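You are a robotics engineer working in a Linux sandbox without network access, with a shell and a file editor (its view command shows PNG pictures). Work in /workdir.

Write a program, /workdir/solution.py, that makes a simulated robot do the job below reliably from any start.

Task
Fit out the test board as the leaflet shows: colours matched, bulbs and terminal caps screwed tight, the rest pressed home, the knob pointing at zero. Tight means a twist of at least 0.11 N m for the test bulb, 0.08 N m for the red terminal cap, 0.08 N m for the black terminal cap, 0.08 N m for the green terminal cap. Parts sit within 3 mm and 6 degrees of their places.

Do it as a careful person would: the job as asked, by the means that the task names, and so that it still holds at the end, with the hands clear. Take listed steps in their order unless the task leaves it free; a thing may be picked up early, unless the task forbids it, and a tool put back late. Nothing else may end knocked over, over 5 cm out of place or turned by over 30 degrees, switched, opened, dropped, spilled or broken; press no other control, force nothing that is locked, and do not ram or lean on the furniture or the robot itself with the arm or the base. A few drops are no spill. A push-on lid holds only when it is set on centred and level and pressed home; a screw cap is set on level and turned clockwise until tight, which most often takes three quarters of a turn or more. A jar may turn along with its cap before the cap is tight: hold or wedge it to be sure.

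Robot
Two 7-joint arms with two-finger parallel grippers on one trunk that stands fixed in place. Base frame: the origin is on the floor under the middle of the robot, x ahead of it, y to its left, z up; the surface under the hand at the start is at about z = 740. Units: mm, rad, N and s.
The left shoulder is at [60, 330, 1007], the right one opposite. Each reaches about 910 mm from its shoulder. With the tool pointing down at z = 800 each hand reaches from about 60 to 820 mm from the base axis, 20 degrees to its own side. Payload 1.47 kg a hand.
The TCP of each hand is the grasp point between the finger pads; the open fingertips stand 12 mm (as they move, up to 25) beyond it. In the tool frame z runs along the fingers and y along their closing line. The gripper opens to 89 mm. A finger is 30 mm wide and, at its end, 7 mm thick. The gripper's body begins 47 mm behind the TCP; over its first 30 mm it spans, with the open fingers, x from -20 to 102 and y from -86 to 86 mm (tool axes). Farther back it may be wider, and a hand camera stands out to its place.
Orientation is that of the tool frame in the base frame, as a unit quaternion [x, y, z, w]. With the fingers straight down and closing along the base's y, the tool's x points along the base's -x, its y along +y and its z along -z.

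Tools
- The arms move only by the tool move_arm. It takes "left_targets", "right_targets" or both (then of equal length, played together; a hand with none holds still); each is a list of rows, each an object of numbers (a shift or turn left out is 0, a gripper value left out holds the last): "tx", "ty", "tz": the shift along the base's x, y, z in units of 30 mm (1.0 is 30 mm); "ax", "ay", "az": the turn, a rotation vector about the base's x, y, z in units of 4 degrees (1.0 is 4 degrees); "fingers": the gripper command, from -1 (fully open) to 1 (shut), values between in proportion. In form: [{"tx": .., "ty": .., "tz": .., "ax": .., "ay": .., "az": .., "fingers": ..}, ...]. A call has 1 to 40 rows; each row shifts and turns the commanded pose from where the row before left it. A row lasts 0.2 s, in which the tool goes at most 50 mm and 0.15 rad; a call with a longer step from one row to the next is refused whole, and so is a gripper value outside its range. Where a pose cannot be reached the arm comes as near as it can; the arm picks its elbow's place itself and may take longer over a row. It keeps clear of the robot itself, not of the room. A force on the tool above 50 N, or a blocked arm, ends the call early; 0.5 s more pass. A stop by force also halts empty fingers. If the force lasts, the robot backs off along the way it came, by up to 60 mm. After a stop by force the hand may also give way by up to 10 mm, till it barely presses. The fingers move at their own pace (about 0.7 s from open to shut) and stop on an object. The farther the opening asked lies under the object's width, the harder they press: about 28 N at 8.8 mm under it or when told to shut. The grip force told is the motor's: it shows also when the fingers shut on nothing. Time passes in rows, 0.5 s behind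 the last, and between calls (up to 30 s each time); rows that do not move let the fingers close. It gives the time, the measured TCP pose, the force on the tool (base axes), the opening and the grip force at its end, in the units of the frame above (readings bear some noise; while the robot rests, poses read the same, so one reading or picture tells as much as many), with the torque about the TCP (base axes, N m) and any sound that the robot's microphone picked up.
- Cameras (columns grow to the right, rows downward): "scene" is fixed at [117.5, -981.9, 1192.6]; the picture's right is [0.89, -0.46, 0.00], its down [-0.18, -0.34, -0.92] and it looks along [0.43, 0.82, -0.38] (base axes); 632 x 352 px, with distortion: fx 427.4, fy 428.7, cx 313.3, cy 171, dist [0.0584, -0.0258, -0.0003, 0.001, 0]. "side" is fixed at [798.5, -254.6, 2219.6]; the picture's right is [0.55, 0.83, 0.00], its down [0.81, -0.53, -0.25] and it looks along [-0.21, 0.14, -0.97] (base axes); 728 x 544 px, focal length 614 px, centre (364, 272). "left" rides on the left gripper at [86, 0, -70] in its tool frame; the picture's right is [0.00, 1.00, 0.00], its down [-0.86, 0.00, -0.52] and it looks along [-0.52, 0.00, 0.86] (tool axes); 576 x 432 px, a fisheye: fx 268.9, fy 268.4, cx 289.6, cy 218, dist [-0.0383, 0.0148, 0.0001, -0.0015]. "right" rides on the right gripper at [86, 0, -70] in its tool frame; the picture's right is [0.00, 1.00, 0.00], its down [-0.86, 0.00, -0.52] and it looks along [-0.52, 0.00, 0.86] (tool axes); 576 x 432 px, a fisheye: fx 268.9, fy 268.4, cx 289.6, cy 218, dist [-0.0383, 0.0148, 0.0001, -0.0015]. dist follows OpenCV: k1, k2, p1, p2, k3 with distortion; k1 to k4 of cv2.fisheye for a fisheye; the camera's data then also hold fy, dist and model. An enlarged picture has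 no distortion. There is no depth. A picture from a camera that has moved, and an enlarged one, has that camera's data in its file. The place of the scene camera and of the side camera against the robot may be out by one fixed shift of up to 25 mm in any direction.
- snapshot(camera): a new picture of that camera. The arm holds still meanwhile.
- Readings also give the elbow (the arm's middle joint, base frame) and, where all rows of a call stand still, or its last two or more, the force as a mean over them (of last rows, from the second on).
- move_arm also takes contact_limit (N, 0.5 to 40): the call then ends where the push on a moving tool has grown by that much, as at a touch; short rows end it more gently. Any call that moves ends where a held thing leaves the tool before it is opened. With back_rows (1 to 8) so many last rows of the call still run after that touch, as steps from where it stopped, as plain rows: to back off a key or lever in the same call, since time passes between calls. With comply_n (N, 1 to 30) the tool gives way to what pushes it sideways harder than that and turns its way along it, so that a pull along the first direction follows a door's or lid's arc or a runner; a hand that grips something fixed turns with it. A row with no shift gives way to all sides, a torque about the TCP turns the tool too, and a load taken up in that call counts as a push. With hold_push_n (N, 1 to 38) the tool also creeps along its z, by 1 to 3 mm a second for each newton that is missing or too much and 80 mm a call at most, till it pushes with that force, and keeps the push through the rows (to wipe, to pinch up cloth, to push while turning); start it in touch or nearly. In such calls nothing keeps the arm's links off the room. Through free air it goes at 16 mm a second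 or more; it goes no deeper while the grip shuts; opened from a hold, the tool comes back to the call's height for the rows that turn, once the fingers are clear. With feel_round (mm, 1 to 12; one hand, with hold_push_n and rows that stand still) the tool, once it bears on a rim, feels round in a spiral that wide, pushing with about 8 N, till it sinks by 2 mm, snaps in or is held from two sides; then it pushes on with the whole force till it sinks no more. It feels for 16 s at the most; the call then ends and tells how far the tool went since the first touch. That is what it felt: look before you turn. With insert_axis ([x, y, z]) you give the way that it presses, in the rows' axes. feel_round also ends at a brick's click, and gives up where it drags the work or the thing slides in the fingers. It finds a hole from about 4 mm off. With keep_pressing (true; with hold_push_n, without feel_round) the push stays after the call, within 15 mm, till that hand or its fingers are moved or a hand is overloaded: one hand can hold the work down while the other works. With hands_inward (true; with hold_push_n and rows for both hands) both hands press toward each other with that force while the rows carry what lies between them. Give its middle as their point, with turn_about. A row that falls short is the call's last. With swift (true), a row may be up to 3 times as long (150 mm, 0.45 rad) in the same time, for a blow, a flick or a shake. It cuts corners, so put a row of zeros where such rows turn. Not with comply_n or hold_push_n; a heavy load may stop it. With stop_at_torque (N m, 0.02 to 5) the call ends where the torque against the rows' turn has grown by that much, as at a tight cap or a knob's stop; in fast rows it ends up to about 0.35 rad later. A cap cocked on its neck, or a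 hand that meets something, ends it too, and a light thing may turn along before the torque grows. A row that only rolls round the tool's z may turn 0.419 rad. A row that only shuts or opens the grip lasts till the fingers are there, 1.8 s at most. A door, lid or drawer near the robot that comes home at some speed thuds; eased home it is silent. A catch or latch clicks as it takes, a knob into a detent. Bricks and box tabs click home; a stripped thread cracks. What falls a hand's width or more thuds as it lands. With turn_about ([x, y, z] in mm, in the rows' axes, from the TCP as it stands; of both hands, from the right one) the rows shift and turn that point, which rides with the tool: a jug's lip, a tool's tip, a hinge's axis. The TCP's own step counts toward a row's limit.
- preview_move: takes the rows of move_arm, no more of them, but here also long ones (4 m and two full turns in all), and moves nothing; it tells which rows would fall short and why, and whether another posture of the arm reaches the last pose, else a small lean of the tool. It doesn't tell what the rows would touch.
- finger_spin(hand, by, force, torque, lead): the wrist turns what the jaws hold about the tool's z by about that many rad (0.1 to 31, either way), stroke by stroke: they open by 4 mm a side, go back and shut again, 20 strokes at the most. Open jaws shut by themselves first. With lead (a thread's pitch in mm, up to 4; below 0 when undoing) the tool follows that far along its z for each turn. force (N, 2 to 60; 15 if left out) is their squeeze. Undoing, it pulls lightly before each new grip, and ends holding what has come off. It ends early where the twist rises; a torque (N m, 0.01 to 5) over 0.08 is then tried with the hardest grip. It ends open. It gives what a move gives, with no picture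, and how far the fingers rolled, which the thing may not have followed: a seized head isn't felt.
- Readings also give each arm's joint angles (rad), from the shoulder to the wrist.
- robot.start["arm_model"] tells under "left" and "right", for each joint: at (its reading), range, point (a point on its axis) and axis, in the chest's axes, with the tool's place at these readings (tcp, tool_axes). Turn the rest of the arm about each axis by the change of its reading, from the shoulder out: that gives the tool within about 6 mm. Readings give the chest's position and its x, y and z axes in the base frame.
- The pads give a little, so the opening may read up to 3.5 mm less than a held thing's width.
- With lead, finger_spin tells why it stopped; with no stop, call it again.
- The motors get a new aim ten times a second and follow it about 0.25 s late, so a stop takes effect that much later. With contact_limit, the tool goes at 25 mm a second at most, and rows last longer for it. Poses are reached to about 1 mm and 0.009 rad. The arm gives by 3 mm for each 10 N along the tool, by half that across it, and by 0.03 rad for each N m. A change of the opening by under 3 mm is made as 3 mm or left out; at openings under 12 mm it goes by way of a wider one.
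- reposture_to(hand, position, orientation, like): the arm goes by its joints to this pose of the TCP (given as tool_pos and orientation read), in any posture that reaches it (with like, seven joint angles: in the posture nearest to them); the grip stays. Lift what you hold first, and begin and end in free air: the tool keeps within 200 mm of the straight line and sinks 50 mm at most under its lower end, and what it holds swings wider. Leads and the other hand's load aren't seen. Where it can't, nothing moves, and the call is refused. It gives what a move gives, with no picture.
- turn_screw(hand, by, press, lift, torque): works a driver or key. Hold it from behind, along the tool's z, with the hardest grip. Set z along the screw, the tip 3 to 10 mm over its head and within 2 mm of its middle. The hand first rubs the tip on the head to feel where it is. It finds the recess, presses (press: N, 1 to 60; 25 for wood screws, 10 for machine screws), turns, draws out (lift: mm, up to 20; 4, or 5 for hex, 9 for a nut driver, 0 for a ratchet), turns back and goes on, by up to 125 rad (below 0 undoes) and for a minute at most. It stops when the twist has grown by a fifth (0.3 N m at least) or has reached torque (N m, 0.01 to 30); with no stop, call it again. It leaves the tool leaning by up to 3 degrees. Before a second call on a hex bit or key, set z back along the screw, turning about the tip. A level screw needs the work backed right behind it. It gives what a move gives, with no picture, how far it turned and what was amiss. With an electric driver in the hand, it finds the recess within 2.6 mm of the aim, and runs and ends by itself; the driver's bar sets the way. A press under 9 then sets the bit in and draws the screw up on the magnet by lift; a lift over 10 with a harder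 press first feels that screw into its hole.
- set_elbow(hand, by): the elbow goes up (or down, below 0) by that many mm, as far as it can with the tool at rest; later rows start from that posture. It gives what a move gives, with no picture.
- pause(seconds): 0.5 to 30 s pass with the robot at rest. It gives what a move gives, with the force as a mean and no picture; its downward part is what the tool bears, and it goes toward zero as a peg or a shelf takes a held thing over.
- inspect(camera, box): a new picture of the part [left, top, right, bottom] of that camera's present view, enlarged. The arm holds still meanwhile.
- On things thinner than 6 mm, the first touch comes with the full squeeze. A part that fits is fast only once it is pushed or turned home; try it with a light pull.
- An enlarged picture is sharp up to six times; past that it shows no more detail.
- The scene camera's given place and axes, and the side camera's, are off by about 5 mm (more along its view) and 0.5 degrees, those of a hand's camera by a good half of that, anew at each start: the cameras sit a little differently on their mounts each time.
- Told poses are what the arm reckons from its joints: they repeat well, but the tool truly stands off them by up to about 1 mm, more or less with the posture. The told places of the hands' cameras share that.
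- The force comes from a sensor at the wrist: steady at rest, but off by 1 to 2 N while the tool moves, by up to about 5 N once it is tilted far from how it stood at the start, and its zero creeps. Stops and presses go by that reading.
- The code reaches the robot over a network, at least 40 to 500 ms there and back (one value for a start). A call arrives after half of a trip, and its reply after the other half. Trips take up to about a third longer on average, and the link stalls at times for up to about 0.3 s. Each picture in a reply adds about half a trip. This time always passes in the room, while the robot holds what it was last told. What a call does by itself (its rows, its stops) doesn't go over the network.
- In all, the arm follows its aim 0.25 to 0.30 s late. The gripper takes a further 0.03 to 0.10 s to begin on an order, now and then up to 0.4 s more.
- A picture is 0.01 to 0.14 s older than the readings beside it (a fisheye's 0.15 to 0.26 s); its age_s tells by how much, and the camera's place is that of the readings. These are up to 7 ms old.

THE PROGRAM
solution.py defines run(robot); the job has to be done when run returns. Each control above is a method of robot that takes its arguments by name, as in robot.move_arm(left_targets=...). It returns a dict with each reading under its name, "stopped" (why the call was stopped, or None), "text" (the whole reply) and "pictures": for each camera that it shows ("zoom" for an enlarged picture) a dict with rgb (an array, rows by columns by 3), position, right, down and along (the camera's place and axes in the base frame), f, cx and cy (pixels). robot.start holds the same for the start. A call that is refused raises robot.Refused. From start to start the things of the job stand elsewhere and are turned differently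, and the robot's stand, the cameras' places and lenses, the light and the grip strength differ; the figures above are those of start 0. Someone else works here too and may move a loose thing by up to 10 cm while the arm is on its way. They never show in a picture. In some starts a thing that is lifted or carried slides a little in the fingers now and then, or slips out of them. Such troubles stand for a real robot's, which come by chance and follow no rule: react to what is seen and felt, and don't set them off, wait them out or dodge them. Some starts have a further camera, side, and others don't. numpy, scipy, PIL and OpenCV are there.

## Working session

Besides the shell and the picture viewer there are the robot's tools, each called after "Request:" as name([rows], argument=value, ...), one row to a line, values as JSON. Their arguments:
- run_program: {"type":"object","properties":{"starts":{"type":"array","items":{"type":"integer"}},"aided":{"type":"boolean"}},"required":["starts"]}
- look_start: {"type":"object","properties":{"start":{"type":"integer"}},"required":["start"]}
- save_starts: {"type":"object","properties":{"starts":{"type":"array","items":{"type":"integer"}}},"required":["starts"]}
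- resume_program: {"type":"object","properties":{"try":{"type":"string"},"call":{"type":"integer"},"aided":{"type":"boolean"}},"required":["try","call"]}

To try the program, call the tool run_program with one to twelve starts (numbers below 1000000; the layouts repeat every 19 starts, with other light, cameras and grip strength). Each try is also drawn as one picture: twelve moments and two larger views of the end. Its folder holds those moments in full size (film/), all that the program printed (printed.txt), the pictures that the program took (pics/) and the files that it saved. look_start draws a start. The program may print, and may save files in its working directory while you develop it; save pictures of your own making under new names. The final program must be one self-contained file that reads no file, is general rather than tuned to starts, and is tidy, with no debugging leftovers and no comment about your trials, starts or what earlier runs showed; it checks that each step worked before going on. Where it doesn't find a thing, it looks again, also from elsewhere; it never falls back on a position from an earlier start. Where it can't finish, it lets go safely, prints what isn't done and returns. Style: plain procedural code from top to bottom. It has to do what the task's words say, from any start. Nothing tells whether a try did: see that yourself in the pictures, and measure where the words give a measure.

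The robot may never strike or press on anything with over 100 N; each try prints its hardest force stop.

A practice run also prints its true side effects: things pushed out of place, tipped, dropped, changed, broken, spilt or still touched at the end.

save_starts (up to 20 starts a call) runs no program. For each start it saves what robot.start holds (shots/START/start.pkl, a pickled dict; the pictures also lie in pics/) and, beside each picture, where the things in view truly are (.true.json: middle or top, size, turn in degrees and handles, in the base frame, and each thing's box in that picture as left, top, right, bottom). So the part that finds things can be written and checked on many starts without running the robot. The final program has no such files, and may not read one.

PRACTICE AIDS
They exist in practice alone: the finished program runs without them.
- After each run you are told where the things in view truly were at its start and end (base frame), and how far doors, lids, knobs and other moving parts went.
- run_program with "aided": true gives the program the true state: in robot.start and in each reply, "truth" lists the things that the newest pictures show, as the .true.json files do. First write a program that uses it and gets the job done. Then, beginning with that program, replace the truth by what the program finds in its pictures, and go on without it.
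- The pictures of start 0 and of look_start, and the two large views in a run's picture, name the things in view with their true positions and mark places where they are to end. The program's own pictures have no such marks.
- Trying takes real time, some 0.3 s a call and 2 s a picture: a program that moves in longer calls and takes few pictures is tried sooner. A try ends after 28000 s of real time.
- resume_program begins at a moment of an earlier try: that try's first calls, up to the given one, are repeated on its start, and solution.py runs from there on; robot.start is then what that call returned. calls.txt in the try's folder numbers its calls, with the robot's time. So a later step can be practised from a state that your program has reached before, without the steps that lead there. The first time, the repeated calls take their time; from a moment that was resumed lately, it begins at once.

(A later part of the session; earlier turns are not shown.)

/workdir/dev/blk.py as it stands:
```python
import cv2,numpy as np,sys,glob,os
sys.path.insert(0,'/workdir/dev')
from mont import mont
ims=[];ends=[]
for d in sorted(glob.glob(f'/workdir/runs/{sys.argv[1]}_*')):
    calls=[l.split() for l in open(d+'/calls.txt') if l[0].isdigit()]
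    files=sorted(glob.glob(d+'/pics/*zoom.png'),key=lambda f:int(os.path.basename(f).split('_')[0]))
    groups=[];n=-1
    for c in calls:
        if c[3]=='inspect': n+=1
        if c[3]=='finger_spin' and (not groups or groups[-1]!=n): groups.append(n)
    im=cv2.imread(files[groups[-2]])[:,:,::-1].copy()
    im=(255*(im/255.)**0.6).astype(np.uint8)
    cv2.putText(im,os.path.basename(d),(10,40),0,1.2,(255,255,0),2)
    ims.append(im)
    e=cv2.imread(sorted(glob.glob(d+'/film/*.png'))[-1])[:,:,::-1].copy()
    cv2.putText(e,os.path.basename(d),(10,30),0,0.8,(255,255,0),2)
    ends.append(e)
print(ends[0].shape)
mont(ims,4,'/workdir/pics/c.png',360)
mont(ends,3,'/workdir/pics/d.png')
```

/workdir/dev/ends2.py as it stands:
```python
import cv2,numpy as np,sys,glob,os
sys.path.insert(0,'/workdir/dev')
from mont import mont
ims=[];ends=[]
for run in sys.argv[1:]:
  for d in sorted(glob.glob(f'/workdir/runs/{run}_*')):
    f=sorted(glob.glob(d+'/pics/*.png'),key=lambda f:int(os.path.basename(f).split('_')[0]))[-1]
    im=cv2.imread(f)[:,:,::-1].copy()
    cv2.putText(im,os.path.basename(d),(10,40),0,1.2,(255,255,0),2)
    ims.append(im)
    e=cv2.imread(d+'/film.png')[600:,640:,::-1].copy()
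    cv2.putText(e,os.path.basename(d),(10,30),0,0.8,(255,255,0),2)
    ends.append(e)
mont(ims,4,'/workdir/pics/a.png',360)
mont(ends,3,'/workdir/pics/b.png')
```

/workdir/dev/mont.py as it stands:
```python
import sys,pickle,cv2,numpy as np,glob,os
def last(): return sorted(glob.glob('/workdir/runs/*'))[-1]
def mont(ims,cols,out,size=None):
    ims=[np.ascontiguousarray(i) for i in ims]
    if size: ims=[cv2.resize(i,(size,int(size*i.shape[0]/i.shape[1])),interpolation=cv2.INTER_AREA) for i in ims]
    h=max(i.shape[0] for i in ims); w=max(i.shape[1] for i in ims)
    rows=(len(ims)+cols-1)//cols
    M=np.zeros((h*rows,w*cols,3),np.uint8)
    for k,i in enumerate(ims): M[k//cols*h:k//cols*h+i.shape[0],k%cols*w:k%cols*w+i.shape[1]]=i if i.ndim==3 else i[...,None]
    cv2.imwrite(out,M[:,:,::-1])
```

View /workdir/pics/a.png

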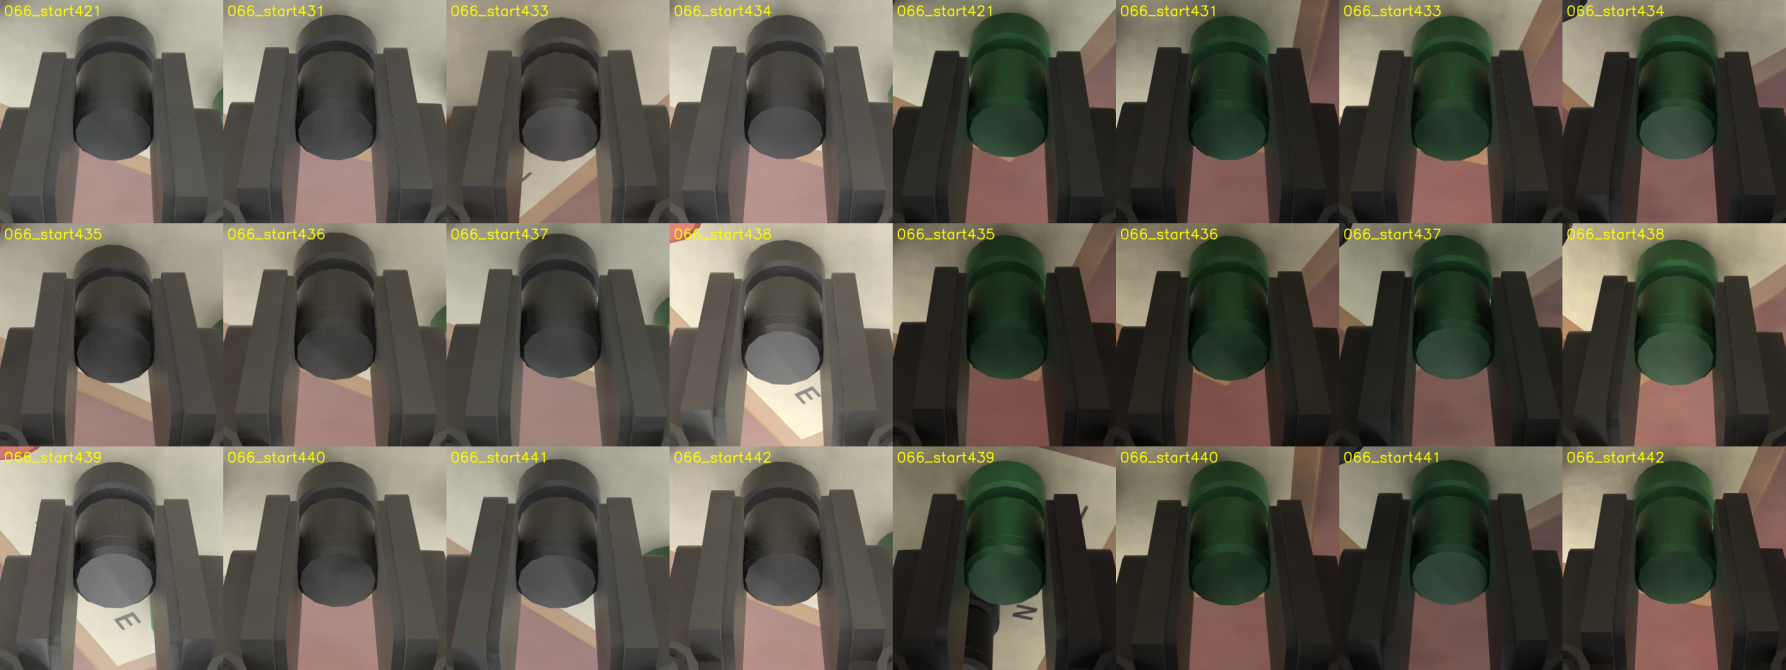

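Request:
run_program(starts=[443,444,445,446,447,448,449,450,451,452,453,454])

```text
start 443: the program ran to its end; ended at 1702 s after 802 calls; force stops 0; side effects: none; picture: runs/067_start443/film.png
truly, at the start (base frame, mm): test bulb middle [560.0, 325.0, 782.0], turned -90.0 degrees; test bulb middle [701.0, 272.0, 759.0], turned 29.0 degrees; fuse carrier middle [311.0, -230.0, 752.0], turned 30.0 degrees; fuse carrier middle [536.0, -513.0, 752.0], turned 99.0 degrees; black capacitor middle [521.0, 432.0, 752.0], turned 160.0 degrees; shorting link middle [413.0, 159.0, 746.0], turned -106.0 degrees; yellow capacitor middle [305.0, 408.0, 753.0], turned 61.0 degrees; shorting link middle [288.0, 307.0, 746.0], turned 1.0 degrees; blue capacitor middle [440.0, 423.0, 755.0], turned 139.0 degrees; shorting link middle [699.0, 142.0, 746.0], turned 92.0 degrees; red capacitor middle [311.0, 151.0, 756.0], turned -118.0 degrees; shorting link middle [243.0, -94.0, 746.0], turned -173.0 degrees; regulator knob middle [356.0, -385.0, 749.0], turned -116.0 degrees; orange lens middle [542.0, -286.0, 748.0], turned 175.0 degrees; green lens middle [295.0, -379.0, 748.0], turned 96.0 degrees; red terminal cap middle [381.0, -297.0, 749.0], turned 61.0 degrees
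truly, at the end (base frame, mm): test bulb middle [549.0, 85.0, 816.0], turned -113.0 degrees; test bulb middle [549.0, 5.0, 816.0], turned 12.0 degrees; fuse carrier middle [546.0, -145.0, 796.0], turned 90.0 degrees; fuse carrier middle [547.0, -200.0, 796.0], turned -90.0 degrees; black capacitor middle [481.0, 93.0, 805.0], turned 90.0 degrees; shorting link middle [398.0, -75.0, 793.0], turned -90.0 degrees; yellow capacitor middle [481.0, 38.0, 807.0], turned -90.0 degrees; shorting link middle [417.0, -19.0, 793.0], turned -89.0 degrees; blue capacitor middle [481.0, -19.0, 808.0], turned 90.0 degrees; shorting link middle [397.0, 93.0, 793.0], turned 90.0 degrees; red capacitor middle [481.0, -74.0, 810.0], turned -90.0 degrees; shorting link middle [416.0, 37.0, 793.0], turned 90.0 degrees; regulator knob middle [467.0, -149.0, 786.0], turned -89.0 degrees; orange lens middle [487.0, -211.0, 783.0], turned 174.0 degrees; green lens middle [449.0, -211.0, 783.0], turned 155.0 degrees; red terminal cap middle [401.0, -127.0, 791.0], turned 65.0 degrees
Setback: the green lens had to be dragged free
The board is fitted out.

start 444: the program ran to its end; ended at 1931 s after 838 calls; force stops 0; side effects: none; picture: runs/067_start444/film.png
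truly, at the start (base frame, mm): test bulb middle [739.0, 583.0, 759.0], turned -154.0 degrees; test bulb middle [660.0, 385.0, 782.0], turned -90.0 degrees; fuse carrier middle [745.0, -139.0, 752.0], turned -22.0 degrees; fuse carrier middle [628.0, -386.0, 752.0], turned -176.0 degrees; black capacitor middle [397.0, 461.0, 752.0], turned -71.0 degrees; shorting link middle [414.0, 299.0, 746.0], turned -102.0 degrees; yellow capacitor middle [419.0, 51.0, 753.0], turned -97.0 degrees; shorting link middle [378.0, 384.0, 746.0], turned 44.0 degrees; blue capacitor middle [426.0, 224.0, 755.0], turned -111.0 degrees; shorting link middle [731.0, 328.0, 746.0], turned 74.0 degrees; red capacitor middle [468.0, 552.0, 756.0], turned 127.0 degrees; shorting link middle [727.0, 175.0, 746.0], turned 143.0 degrees; regulator knob middle [542.0, -297.0, 749.0], turned 94.0 degrees; orange lens middle [496.0, -252.0, 748.0], turned 27.0 degrees; green lens middle [447.0, -162.0, 748.0], turned 74.0 degrees; red terminal cap middle [414.0, -209.0, 749.0], turned -72.0 degrees
truly, at the end (base frame, mm): test bulb middle [649.0, 155.0, 816.0], turned -132.0 degrees; test bulb middle [649.0, 235.0, 816.0], turned -81.0 degrees; fuse carrier middle [646.0, -50.0, 796.0], turned 90.0 degrees; fuse carrier middle [646.0, 5.0, 796.0], turned -90.0 degrees; black capacitor middle [581.0, 243.0, 805.0], turned 90.0 degrees; shorting link middle [498.0, 243.0, 793.0], turned 90.0 degrees; yellow capacitor middle [581.0, 187.0, 807.0], turned -90.0 degrees; shorting link middle [516.0, 187.0, 793.0], turned 90.0 degrees; blue capacitor middle [581.0, 132.0, 808.0], turned -90.0 degrees; shorting link middle [516.0, 131.0, 793.0], turned -90.0 degrees; red capacitor middle [581.0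, 75.0, 810.0], turned 90.0 degrees; shorting link middle [497.0, 75.0, 793.0], turned -90.0 degrees; regulator knob middle [567.0, 1.0, 786.0], turned -91.0 degrees; orange lens middle [587.0, -61.0, 783.0], turned 26.0 degrees; green lens middle [549.0, -61.0, 783.0], turned 124.0 degrees; red terminal cap middle [501.0, 23.0, 791.0], turned -133.0 degrees
Setback: the left hand was stopped on its way
Setback: the green lens slipped out of the fingers
The board is fitted out.

start 445: the program ran to its end; ended at 1820 s after 843 calls; force stops 0; side effects: none; picture: runs/067_start445/film.png
truly, at the start (base frame, mm): test bulb middle [841.0, 262.0, 759.0], turned -34.0 degrees; test bulb middle [734.0, 291.0, 758.0], turned 61.0 degrees; fuse carrier middle [386.0, -306.0, 752.0], turned -2.0 degrees; fuse carrier middle [443.0, -244.0, 752.0], turned -168.0 degrees; black capacitor middle [795.0, 412.0, 752.0], turned 11.0 degrees; shorting link middle [390.0, 282.0, 746.0], turned 10.0 degrees; yellow capacitor middle [473.0, 531.0, 753.0], turned 178.0 degrees; shorting link middle [433.0, 39.0, 746.0], turned -15.0 degrees; blue capacitor middle [578.0, 536.0, 755.0], turned -82.0 degrees; shorting link middle [422.0, 124.0, 746.0], turned 124.0 degrees; red capacitor middle [676.0, 527.0, 756.0], turned 21.0 degrees; shorting link middle [412.0, 205.0, 746.0], turned 176.0 degrees; regulator knob middle [517.0, -247.0, 749.0], turned -103.0 degrees; orange lens middle [374.0, -106.0, 748.0], turned -131.0 degrees; green lens middle [440.0, -330.0, 748.0], turned -178.0 degrees; red terminal cap middle [420.0, -67.0, 749.0], turned 101.0 degrees
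truly, at the end (base frame, mm): test bulb middle [649.0, 105.0, 816.0], turned 38.0 degrees; test bulb middle [649.0, 185.0, 816.0], turned 18.0 degrees; fuse carrier middle [647.0, -100.0, 796.0], turned 90.0 degrees; fuse carrier middle [646.0, -45.0, 796.0], turned 90.0 degrees; black capacitor middle [581.0, 193.0, 805.0], turned -90.0 degrees; shorting link middle [516.0, 81.0, 793.0], turned -90.0 degrees; yellow capacitor middle [581.0, 137.0, 807.0], turned 90.0 degrees; shorting link middle [497.0, 25.0, 793.0], turned 90.0 degrees; blue capacitor middle [581.0, 81.0, 808.0], turned 90.0 degrees; shorting link middle [497.0, 193.0, 793.0], turned -90.0 degrees; red capacitor middle [581.0, 25.0, 810.0], turned 90.0 degrees; shorting link middle [516.0, 137.0, 793.0], turned -90.0 degrees; regulator knob middle [567.0, -49.0, 786.0], turned -90.0 degrees; orange lens middle [587.0, -111.0, 783.0], turned -101.0 degrees; green lens middle [549.0, -111.0, 783.0], turned -179.0 degrees; red terminal cap middle [501.0, -27.0, 791.0], turned 171.0 degrees
The board is fitted out.

start 446: the program ran to its end; ended at 1878 s after 905 calls; force stops 0; side effects: none; picture: runs/067_start446/film.png
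truly, at the start (base frame, mm): test bulb middle [586.0, 373.0, 759.0], turned 166.0 degrees; test bulb middle [710.0, 185.0, 782.0], turned -90.0 degrees; fuse carrier middle [662.0, -323.0, 752.0], turned -21.0 degrees; fuse carrier middle [459.0, -184.0, 752.0], turned -6.0 degrees; black capacitor middle [570.0, 131.0, 752.0], turned 87.0 degrees; shorting link middle [820.0, 228.0, 746.0], turned -123.0 degrees; yellow capacitor middle [627.0, 129.0, 753.0], turned 116.0 degrees; shorting link middle [846.0, 157.0, 746.0], turned 150.0 degrees; blue capacitor middle [450.0, 113.0, 755.0], turned -2.0 degrees; shorting link middle [766.0, 117.0, 746.0], turned -109.0 degrees; red capacitor middle [412.0, 39.0, 756.0], turned 105.0 degrees; shorting link middle [836.0, 70.0, 746.0], turned 149.0 degrees; regulator knob middle [598.0, -436.0, 749.0], turned -74.0 degrees; orange lens middle [469.0, -288.0, 748.0], turned -107.0 degrees; green lens middle [442.0, -328.0, 748.0], turned -145.0 degrees; red terminal cap middle [516.0, -332.0, 749.0], turned -114.0 degrees
truly, at the end (base frame, mm): test bulb middle [699.0, -45.0, 816.0], turned 9.0 degrees; test bulb middle [699.0, 35.0, 816.0], turned -82.0 degrees; fuse carrier middle [697.0, -250.0, 796.0], turned 90.0 degrees; fuse carrier middle [696.0, -195.0, 796.0], turned 90.0 degrees; black capacitor middle [631.0, 44.0, 805.0], turned -90.0 degrees; shorting link middle [567.0, -69.0, 793.0], turned -90.0 degrees; yellow capacitor middle [631.0, -13.0, 807.0], turned 90.0 degrees; shorting link middle [567.0, -13.0, 793.0], turned -90.0 degrees; blue capacitor middle [631.0, -68.0, 808.0], turned -90.0 degrees; shorting link middle [547.0, 43.0, 793.0], turned -90.0 degrees; red capacitor middle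 [631.0, -125.0, 810.0], turned 90.0 degrees; shorting link middle [548.0, -125.0, 793.0], turned -90.0 degrees; regulator knob middle [617.0, -199.0, 786.0], turned -89.0 degrees; orange lens middle [637.0, -261.0, 783.0], turned -105.0 degrees; green lens middle [599.0, -261.0, 783.0], turned -150.0 degrees; red terminal cap middle [551.0, -177.0, 791.0], turned -76.0 degrees
Setback: the link had to be dragged free
Setback: the yellow capacitor has to be taken otherwise
Setback: the link had to be left to find its own rest
Setback: the green lens did not go in
The board is fitted out.

start 447: the program ran to its end; ended at 1973 s after 857 calls; force stops 0; side effects: none; picture: runs/067_start447/film.png
truly, at the start (base frame, mm): test bulb middle [510.0, 325.0, 782.0], turned -90.0 degrees; test bulb middle [591.0, 153.0, 759.0], turned 43.0 degrees; fuse carrier middle [572.0, -285.0, 752.0], turned -84.0 degrees; fuse carrier middle [602.0, -135.0, 752.0], turned 12.0 degrees; black capacitor middle [373.0, 154.0, 752.0], turned -27.0 degrees; shorting link middle [413.0, 407.0, 746.0], turned -75.0 degrees; yellow capacitor middle [675.0, 285.0, 753.0], turned -142.0 degrees; shorting link middle [240.0, 315.0, 746.0], turned -78.0 degrees; blue capacitor middle [596.0, 261.0, 755.0], turned -93.0 degrees; shorting link middle [263.0, 35.0, 746.0], turned 40.0 degrees; red capacitor middle [232.0, 418.0, 756.0], turned -84.0 degrees; shorting link middle [501.0, 178.0, 746.0], turned 38.0 degrees; regulator knob middle [351.0, -394.0, 749.0], turned 79.0 degrees; orange lens middle [245.0, -166.0, 748.0], turned -135.0 degrees; green lens middle [613.0, -365.0, 748.0], turned 129.0 degrees; red terminal cap middle [278.0, -370.0, 749.0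], turned -97.0 degrees
truly, at the end (base frame, mm): test bulb middle [499.0, 85.0, 816.0], turned -111.0 degrees; test bulb middle [499.0, 5.0, 816.0], turned 45.0 degrees; fuse carrier middle [496.0, -145.0, 797.0], turned -90.0 degrees; fuse carrier middle [497.0, -200.0, 796.0], turned -90.0 degrees; black capacitor middle [431.0, 93.0, 805.0], turned -90.0 degrees; shorting link middle [366.0, 37.0, 793.0], turned 90.0 degrees; yellow capacitor middle [431.0, 37.0, 807.0], turned 90.0 degrees; shorting link middle [348.0, -75.0, 793.0], turned -90.0 degrees; blue capacitor middle [431.0, -19.0, 808.0], turned 90.0 degrees; shorting link middle [347.0, 93.0, 793.0], turned 90.0 degrees; red capacitor middle [431.0, -74.0, 810.0], turned -90.0 degrees; shorting link middle [367.0, -19.0, 793.0], turned -90.0 degrees; regulator knob middle [417.0, -149.0, 786.0], turned -90.0 degrees; orange lens middle [437.0, -211.0, 783.0], turned -107.0 degrees; green lens middle [399.0, -211.0, 783.0], turned 100.0 degrees; red terminal cap middle [351.0, -127.0, 791.0], turned -83.0 degrees
Setback: the link slipped out of the fingers
The board is fitted out.

start 448: the program ran to its end; ended at 1845 s after 867 calls; force stops 0; side effects: none; picture: runs/067_start448/film.png
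truly, at the start (base frame, mm): test bulb middle [684.0, 472.0, 759.0], turned -114.0 degrees; test bulb middle [633.0, 230.0, 758.0], turned -149.0 degrees; fuse carrier middle [760.0, -61.0, 752.0], turned 63.0 degrees; fuse carrier middle [471.0, -407.0, 752.0], turned 51.0 degrees; black capacitor middle [756.0, 336.0, 752.0], turned -100.0 degrees; shorting link middle [427.0, 205.0, 746.0], turned 15.0 degrees; yellow capacitor middle [503.0, 451.0, 753.0], turned -53.0 degrees; shorting link middle [367.0, 408.0, 746.0], turned -130.0 degrees; blue capacitor middle [418.0, 509.0, 755.0], turned 32.0 degrees; shorting link middle [762.0, 139.0, 746.0], turned 5.0 degrees; red capacitor middle [568.0, 479.0, 756.0], turned -90.0 degrees; shorting link middle [415.0, 418.0, 746.0], turned 43.0 degrees; regulator knob middle [574.0, -328.0, 749.0], turned -78.0 degrees; orange lens middle [672.0, -455.0, 748.0], turned -162.0 degrees; green lens middle [765.0, -129.0, 748.0], turned 153.0 degrees; red terminal cap middle [491.0, -271.0, 749.0], turned -47.0 degrees
truly, at the end (base frame, mm): test bulb middle [649.0, 135.0, 816.0], turned -85.0 degrees; test bulb middle [649.0, 55.0, 816.0], turned -14.0 degrees; fuse carrier middle [646.0, -150.0, 796.0], turned 90.0 degrees; fuse carrier middle [647.0, -95.0, 796.0], turned -90.0 degrees; black capacitor middle [581.0, 143.0, 805.0], turned 90.0 degrees; shorting link middle [497.0, 143.0, 793.0], turned -89.0 degrees; yellow capacitor middle [581.0, 87.0, 807.0], turned 90.0 degrees; shorting link middle [516.0, 31.0, 793.0], turned -90.0 degrees; blue capacitor middle [581.0, 31.0, 808.0], turned -90.0 degrees; shorting link middle [516.0, 87.0, 793.0], turned -91.0 degrees; red capacitor middle [581.0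, -25.0, 810.0], turned -90.0 degrees; shorting link middle [497.0, -25.0, 793.0], turned -90.0 degrees; regulator knob middle [567.0, -99.0, 786.0], turned -90.0 degrees; orange lens middle [587.0, -161.0, 783.0], turned -161.0 degrees; green lens middle [549.0, -161.0, 783.0], turned 135.0 degrees; red terminal cap middle [501.0, -77.0, 791.0], turned -14.0 degrees
Setback: the bulb is not where it was
Setback: the blue capacitor is not where it was
Setback: the green lens had to be left to find its own rest
The board is fitted out.

start 449: the program ran to its end; ended at 1895 s after 872 calls; force stops 0; side effects: none; picture: runs/067_start449/film.png
truly, at the start (base frame, mm): test bulb middle [518.0, 280.0, 759.0], turned 161.0 degrees; test bulb middle [720.0, 225.0, 758.0], turned -85.0 degrees; fuse carrier middle [491.0, -435.0, 752.0], turned 1.0 degrees; fuse carrier middle [619.0, -417.0, 752.0], turned -160.0 degrees; black capacitor middle [373.0, 420.0, 752.0], turned -5.0 degrees; shorting link middle [871.0, 305.0, 746.0], turned 128.0 degrees; yellow capacitor middle [392.0, 36.0, 753.0], turned -67.0 degrees; shorting link middle [610.0, 254.0, 746.0], turned -168.0 degrees; blue capacitor middle [594.0, 555.0, 755.0], turned -41.0 degrees; shorting link middle [787.0, 398.0, 746.0], turned -72.0 degrees; red capacitor middle [416.0, 232.0, 756.0], turned 156.0 degrees; shorting link middle [808.0, 283.0, 746.0], turned 148.0 degrees; regulator knob middle [482.0, -336.0, 749.0], turned -43.0 degrees; orange lens middle [538.0, -225.0, 748.0], turned 0.0 degrees; green lens middle [600.0, -186.0, 748.0], turned -174.0 degrees; red terminal cap middle [411.0, -48.0, 749.0], turned -29.0 degrees
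truly, at the end (base frame, mm): test bulb middle [649.0, 105.0, 816.0], turned -40.0 degrees; test bulb middle [649.0, 185.0, 816.0], turned 20.0 degrees; fuse carrier middle [647.0, -100.0, 797.0], turned -90.0 degrees; fuse carrier middle [646.0, -45.0, 796.0], turned -90.0 degrees; black capacitor middle [581.0, 193.0, 805.0], turned 90.0 degrees; shorting link middle [497.0, 25.0, 793.0], turned -91.0 degrees; yellow capacitor middle [581.0, 137.0, 807.0], turned -90.0 degrees; shorting link middle [497.0, 193.0, 793.0], turned -90.0 degrees; blue capacitor middle [581.0, 81.0, 808.0], turned 90.0 degrees; shorting link middle [516.0, 81.0, 793.0], turned -90.0 degrees; red capacitor middle [581.0, 25.0, 810.0], turned -90.0 degrees; shorting link middle [516.0, 137.0, 793.0], turned -90.0 degrees; regulator knob middle [567.0, -49.0, 786.0], turned -90.0 degrees; orange lens middle [587.0, -111.0, 783.0], turned 2.0 degrees; green lens middle [549.0, -111.0, 783.0], turned -114.0 degrees; red terminal cap middle [501.0, -27.0, 791.0], turned 8.0 degrees
Setback: the link had to be dragged free
Setback: the right hand was stopped on its way
Setback: the black capacitor slipped out of the fingers
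The board is fitted out.

start 450: the program ran to its end; ended at 1974 s after 800 calls; force stops 1, the hardest at 50 N; side effects: none; picture: runs/067_start450/film.png
truly, at the start (base frame, mm): test bulb middle [660.0, 275.0, 782.0], turned -90.0 degrees; test bulb middle [802.0, 245.0, 759.0], turned 83.0 degrees; fuse carrier middle [405.0, -596.0, 752.0], turned 59.0 degrees; fuse carrier middle [425.0, -203.0, 752.0], turned -14.0 degrees; black capacitor middle [361.0, 222.0, 752.0], turned 80.0 degrees; shorting link middle [507.0, 127.0, 746.0], turned 36.0 degrees; yellow capacitor middle [494.0, 417.0, 753.0], turned 152.0 degrees; shorting link middle [435.0, 129.0, 746.0], turned 167.0 degrees; blue capacitor middle [435.0, 8.0, 755.0], turned 92.0 degrees; shorting link middle [400.0, 76.0, 746.0], turned 90.0 degrees; red capacitor middle [574.0, 406.0, 756.0], turned -83.0 degrees; shorting link middle [401.0, -72.0, 746.0], turned -40.0 degrees; regulator knob middle [490.0, -411.0, 749.0], turned 82.0 degrees; orange lens middle [615.0, -529.0, 748.0], turned -165.0 degrees; green lens middle [444.0, -432.0, 748.0], turned -100.0 degrees; red terminal cap middle [518.0, -322.0, 749.0], turned 144.0 degrees
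truly, at the end (base frame, mm): test bulb middle [649.0, 35.0, 816.0], turned -112.0 degrees; test bulb middle [649.0, -45.0, 816.0], turned 37.0 degrees; fuse carrier middle [646.0, -250.0, 796.0], turned 90.0 degrees; fuse carrier middle [647.0, -195.0, 796.0], turned 90.0 degrees; black capacitor middle [581.0, 43.0, 805.0], turned -90.0 degrees; shorting link middle [498.0, -125.0, 793.0], turned -90.0 degrees; yellow capacitor middle [581.0, -13.0, 807.0], turned 90.0 degrees; shorting link middle [517.0, -69.0, 793.0], turned -92.0 degrees; blue capacitor middle [581.0, -68.0, 808.0], turned -90.0 degrees; shorting link middle [517.0, -13.0, 793.0], turned -91.0 degrees; red capacitor middle [581.0, -125.0, 810.0], turned 90.0 degrees; shorting link middle [497.0, 43.0, 793.0], turned 90.0 degrees; regulator knob middle [567.0, -199.0, 786.0], turned -91.0 degrees; orange lens middle [587.0, -261.0, 783.0], turned -107.0 degrees; green lens middle [549.0, -261.0, 783.0], turned -102.0 degrees; red terminal cap middle [501.0, -177.0, 791.0], turned 121.0 degrees
The board is fitted out.

start 451: the program ran to its end; ended at 2126 s after 939 calls; force stops 0; side effects: none; picture: runs/067_start451/film.png
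truly, at the start (base frame, mm): test bulb middle [718.0, 431.0, 759.0], turned 6.0 degrees; test bulb middle [679.0, 300.0, 758.0], turned -49.0 degrees; fuse carrier middle [652.0, -396.0, 754.0], turned -126.0 degrees; fuse carrier middle [561.0, -314.0, 752.0], turned -115.0 degrees; black capacitor middle [661.0, 256.0, 776.0], turned -160.0 degrees; shorting link middle [518.0, 167.0, 746.0], turned -114.0 degrees; yellow capacitor middle [382.0, -159.0, 753.0], turned 72.0 degrees; shorting link middle [680.0, 175.0, 746.0], turned 110.0 degrees; blue capacitor middle [415.0, 161.0, 755.0], turned -151.0 degrees; shorting link middle [333.0, 246.0, 746.0], turned -36.0 degrees; red capacitor middle [358.0, 79.0, 756.0], turned -7.0 degrees; shorting link middle [395.0, 420.0, 746.0], turned -110.0 degrees; regulator knob middle [561.0, -407.0, 749.0], turned -61.0 degrees; orange lens middle [608.0, -517.0, 748.0], turned -158.0 degrees; green lens middle [472.0, -593.0, 748.0], turned 92.0 degrees; red terminal cap middle [476.0, -266.0, 749.0], turned 6.0 degrees
truly, at the end (base frame, mm): test bulb middle [599.0, 85.0, 816.0], turned 60.0 degrees; test bulb middle [599.0, 5.0, 816.0], turned 126.0 degrees; fuse carrier middle [597.0, -200.0, 796.0], turned 90.0 degrees; fuse carrier middle [596.0, -145.0, 796.0], turned -90.0 degrees; black capacitor middle [531.0, 93.0, 805.0], turned 90.0 degrees; shorting link middle [448.0, -75.0, 793.0], turned -89.0 degrees; yellow capacitor middle [531.0, 37.0, 807.0], turned 90.0 degrees; shorting link middle [466.0, 37.0, 793.0], turned 90.0 degrees; blue capacitor middle [531.0, -18.0, 808.0], turned -90.0 degrees; shorting link middle [447.0, 93.0, 793.0], turned -90.0 degrees; red capacitor middle [531.0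, -74.0, 810.0], turned -90.0 degrees; shorting link middle [467.0, -19.0, 793.0], turned 90.0 degrees; regulator knob middle [517.0, -149.0, 786.0], turned -90.0 degrees; orange lens middle [537.0, -211.0, 783.0], turned -158.0 degrees; green lens middle [499.0, -211.0, 783.0], turned 122.0 degrees; red terminal cap middle [451.0, -127.0, 791.0], turned -14.0 degrees
Setback: the link could not be picked up
The board is fitted out.

start 452: the program ran to its end; ended at 1834 s after 847 calls; force stops 0; side effects: none; picture: runs/067_start452/film.png
truly, at the start (base frame, mm): test bulb middle [888.0, 261.0, 759.0], turned 64.0 degrees; test bulb middle [746.0, 212.0, 759.0], turned -111.0 degrees; fuse carrier middle [550.0, -445.0, 752.0], turned -166.0 degrees; fuse carrier middle [572.0, -231.0, 754.0], turned -45.0 degrees; black capacitor middle [544.0, 442.0, 752.0], turned 20.0 degrees; shorting link middle [412.0, 170.0, 746.0], turned 16.0 degrees; yellow capacitor middle [780.0, 430.0, 753.0], turned -76.0 degrees; shorting link middle [701.0, 462.0, 746.0], turned -74.0 degrees; blue capacitor middle [628.0, 482.0, 755.0], turned 158.0 degrees; shorting link middle [367.0, 385.0, 746.0], turned -44.0 degrees; red capacitor middle [401.0, 86.0, 756.0], turned -15.0 degrees; shorting link middle [444.0, 486.0, 746.0], turned 23.0 degrees; regulator knob middle [547.0, -374.0, 749.0], turned -98.0 degrees; orange lens middle [477.0, -393.0, 748.0], turned -162.0 degrees; green lens middle [730.0, -27.0, 748.0], turned 92.0 degrees; red terminal cap middle [390.0, -114.0, 749.0], turned 124.0 degrees
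truly, at the end (base frame, mm): test bulb middle [649.0, 55.0, 816.0], turned -7.0 degrees; test bulb middle [649.0, 135.0, 816.0], turned 4.0 degrees; fuse carrier middle [647.0, -95.0, 797.0], turned -90.0 degrees; fuse carrier middle [646.0, -150.0, 796.0], turned 90.0 degrees; black capacitor middle [581.0, 143.0, 804.0], turned 90.0 degrees; shorting link middle [516.0, 87.0, 793.0], turned -90.0 degrees; yellow capacitor middle [581.0, 88.0, 807.0], turned 90.0 degrees; shorting link middle [516.0, 31.0, 793.0], turned 89.0 degrees; blue capacitor middle [581.0, 32.0, 808.0], turned 90.0 degrees; shorting link middle [498.0, -25.0, 793.0], turned 89.0 degrees; red capacitor middle [581.0, -24.0, 810.0], turned -90.0 degrees; shorting link middle [497.0, 143.0, 793.0], turned 90.0 degrees; regulator knob middle [567.0, -99.0, 786.0], turned -89.0 degrees; orange lens middle [587.0, -161.0, 783.0], turned -43.0 degrees; green lens middle [549.0, -161.0, 783.0], turned -180.0 degrees; red terminal cap middle [501.0, -77.0, 791.0], turned 126.0 degrees
Setback: the fuse could not be picked up
The board is fitted out.

start 453: the program ran to its end; ended at 1808 s after 807 calls; force stops 0; side effects: none; picture: runs/067_start453/film.png
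truly, at the start (base frame, mm): test bulb middle [751.0, 330.0, 759.0], turned 10.0 degrees; test bulb middle [624.0, 114.0, 758.0], turned -104.0 degrees; fuse carrier middle [646.0, -94.0, 752.0], turned 78.0 degrees; fuse carrier middle [707.0, -308.0, 752.0], turned -143.0 degrees; black capacitor middle [459.0, 492.0, 752.0], turned 143.0 degrees; shorting link middle [643.0, 289.0, 746.0], turned 166.0 degrees; yellow capacitor middle [299.0, 158.0, 753.0], turned 32.0 degrees; shorting link middle [291.0, 306.0, 746.0], turned 45.0 degrees; blue capacitor middle [560.0, 453.0, 755.0], turned 19.0 degrees; shorting link middle [321.0, 456.0, 746.0], turned -16.0 degrees; red capacitor middle [589.0, 207.0, 756.0], turned -44.0 degrees; shorting link middle [312.0, -56.0, 746.0], turned -119.0 degrees; regulator knob middle [362.0, -332.0, 749.0], turned 149.0 degrees; orange lens middle [358.0, -388.0, 748.0], turned 98.0 degrees; green lens middle [458.0, -411.0, 748.0], turned -162.0 degrees; red terminal cap middle [303.0, -229.0, 749.0], turned -20.0 degrees
truly, at the end (base frame, mm): test bulb middle [549.0, 135.0, 816.0], turned -6.0 degrees; test bulb middle [549.0, 55.0, 816.0], turned -13.0 degrees; fuse carrier middle [547.0, -150.0, 796.0], turned 90.0 degrees; fuse carrier middle [546.0, -95.0, 796.0], turned -90.0 degrees; black capacitor middle [481.0, 142.0, 805.0], turned 90.0 degrees; shorting link middle [417.0, 87.0, 793.0], turned 90.0 degrees; yellow capacitor middle [481.0, 87.0, 807.0], turned -90.0 degrees; shorting link middle [417.0, 31.0, 793.0], turned -90.0 degrees; blue capacitor middle [481.0, 30.0, 808.0], turned 90.0 degrees; shorting link middle [397.0, -25.0, 793.0], turned -90.0 degrees; red capacitor middle [481.0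, -26.0, 810.0], turned 90.0 degrees; shorting link middle [397.0, 143.0, 793.0], turned 90.0 degrees; regulator knob middle [467.0, -99.0, 786.0], turned -90.0 degrees; orange lens middle [487.0, -161.0, 783.0], turned -50.0 degrees; green lens middle [449.0, -161.0, 783.0], turned -132.0 degrees; red terminal cap middle [401.0, -77.0, 791.0], turned -11.0 degrees
Setback: the black capacitor did not go in
The board is fitted out.

start 454: the program ran to its end; ended at 1875 s after 844 calls; force stops 0; side effects: none; picture: runs/067_start454/film.png
truly, at the start (base frame, mm): test bulb middle [789.0, 284.0, 759.0], turned 91.0 degrees; test bulb middle [617.0, 212.0, 758.0], turned -83.0 degrees; fuse carrier middle [367.0, -239.0, 752.0], turned 61.0 degrees; fuse carrier middle [560.0, -473.0, 752.0], turned -20.0 degrees; black capacitor middle [347.0, 124.0, 752.0], turned 86.0 degrees; shorting link middle [665.0, 453.0, 746.0], turned -35.0 degrees; yellow capacitor middle [706.0, 120.0, 753.0], turned 145.0 degrees; shorting link middle [510.0, 222.0, 746.0], turned 45.0 degrees; blue capacitor middle [333.0, 269.0, 755.0], turned 84.0 degrees; shorting link middle [422.0, 199.0, 746.0], turned -153.0 degrees; red capacitor middle [482.0, 505.0, 756.0], turned -71.0 degrees; shorting link middle [352.0, 199.0, 746.0], turned 131.0 degrees; regulator knob middle [442.0, -293.0, 749.0], turned -86.0 degrees; orange lens middle [709.0, -174.0, 748.0], turned -172.0 degrees; green lens middle [757.0, -331.0, 748.0], turned -115.0 degrees; red terminal cap middle [576.0, -210.0, 749.0], turned -11.0 degrees
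truly, at the end (base frame, mm): test bulb middle [599.0, 135.0, 816.0], turned -10.0 degrees; test bulb middle [599.0, 55.0, 816.0], turned -26.0 degrees; fuse carrier middle [597.0, -95.0, 797.0], turned 90.0 degrees; fuse carrier middle [597.0, -150.0, 796.0], turned -90.0 degrees; black capacitor middle [531.0, 143.0, 805.0], turned -90.0 degrees; shorting link middle [466.0, 87.0, 793.0], turned 90.0 degrees; yellow capacitor middle [531.0, 87.0, 807.0], turned 90.0 degrees; shorting link middle [466.0, 31.0, 793.0], turned -90.0 degrees; blue capacitor middle [531.0, 32.0, 808.0], turned -90.0 degrees; shorting link middle [448.0, -25.0, 793.0], turned -90.0 degrees; red capacitor middle [531.0, -24.0, 810.0], turned 90.0 degrees; shorting link middle [447.0, 143.0, 793.0], turned -90.0 degrees; regulator knob middle [517.0, -99.0, 786.0], turned -90.0 degrees; orange lens middle [537.0, -161.0, 783.0], turned -109.0 degrees; green lens middle [499.0, -161.0, 783.0], turned -86.0 degrees; red terminal cap middle [451.0, -77.0, 791.0], turned -65.0 degrees
Setback: the link had to be dragged free
Setback: the link had to be dragged free
Setback: the link could not be picked up
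The board is fitted out.
```

```bash
cd /workdir && cmp solution.py dev/final_066.py && cmp solution.py runs/067_start454/solution.py && echo same && python3 dev/ends2.py 067 && python3 dev/blk.py 067 && python3 - <<'EOF'
import cv2,numpy as np
a,c=cv2.imread('pics/a.png'),cv2.imread('pics/c.png')
cv2.imwrite('pics/a.png',cv2.resize(np.hstack([c,a]),None,fx=0.62,fy=0.62,interpolation=cv2.INTER_AREA))
EOF
cat runs/066_*/printed.txt runs/067_*/printed.txt | sed -E 's/the (left hand|right hand|link|bulb|fuse|knob|[a-z]+ capacitor|[a-z]+ lens|[a-z]+ terminal cap)/X/' | sort | uniq -c | sort -rn
```

```text
same
(400, 640, 3)
     24 The board is fitted out.
     10 Setback: X could not be picked up
      8 Setback: X had to be dragged free
      4 Setback: X is not where it was
      3 Setback: X slipped out of the fingers
      2 Setback: X was stopped on its way
      2 Setback: X has to be taken otherwise
      2 Setback: X had to be left to find its own rest
      2 Setback: X did not go in
```

View /workdir/pics/a.png

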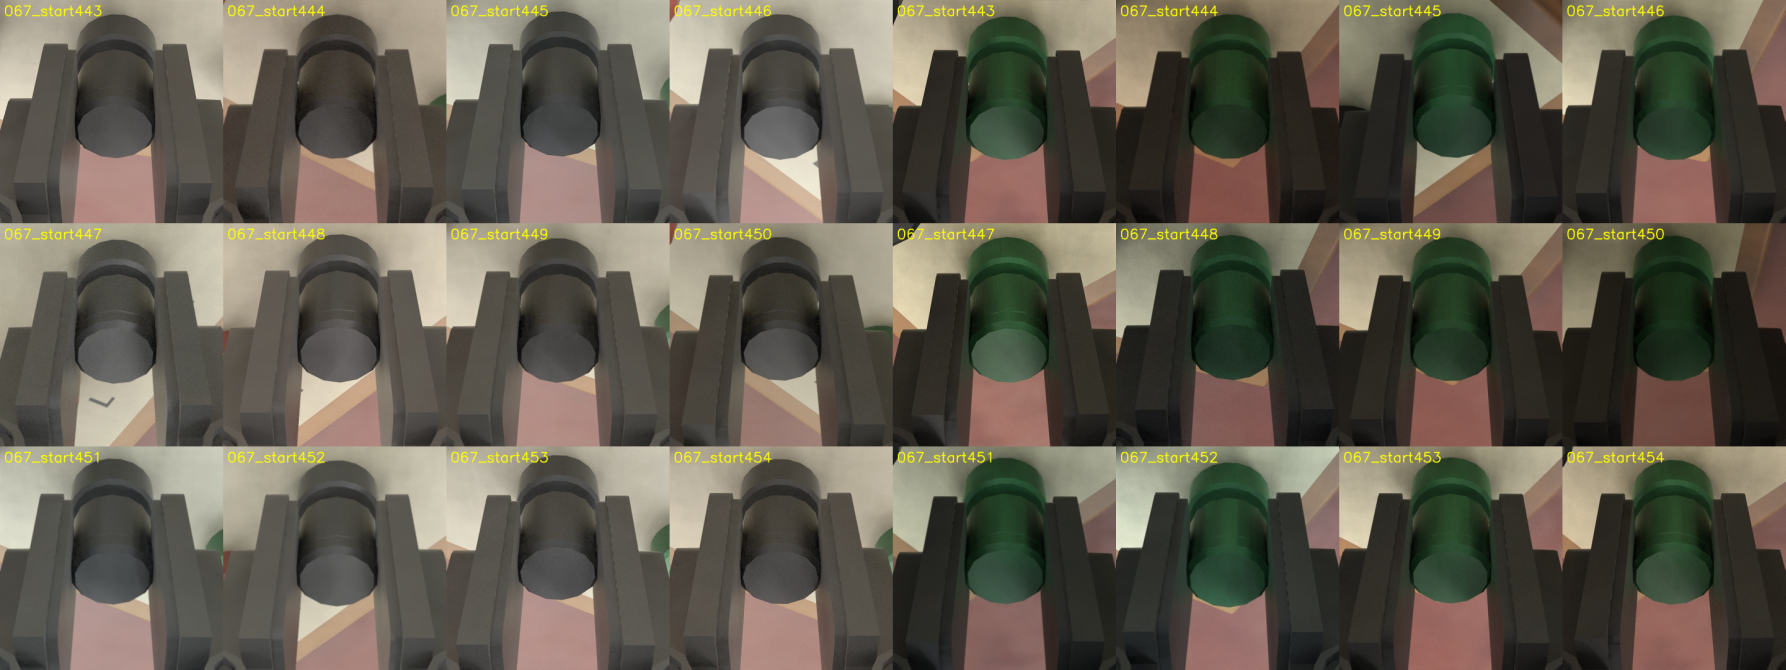

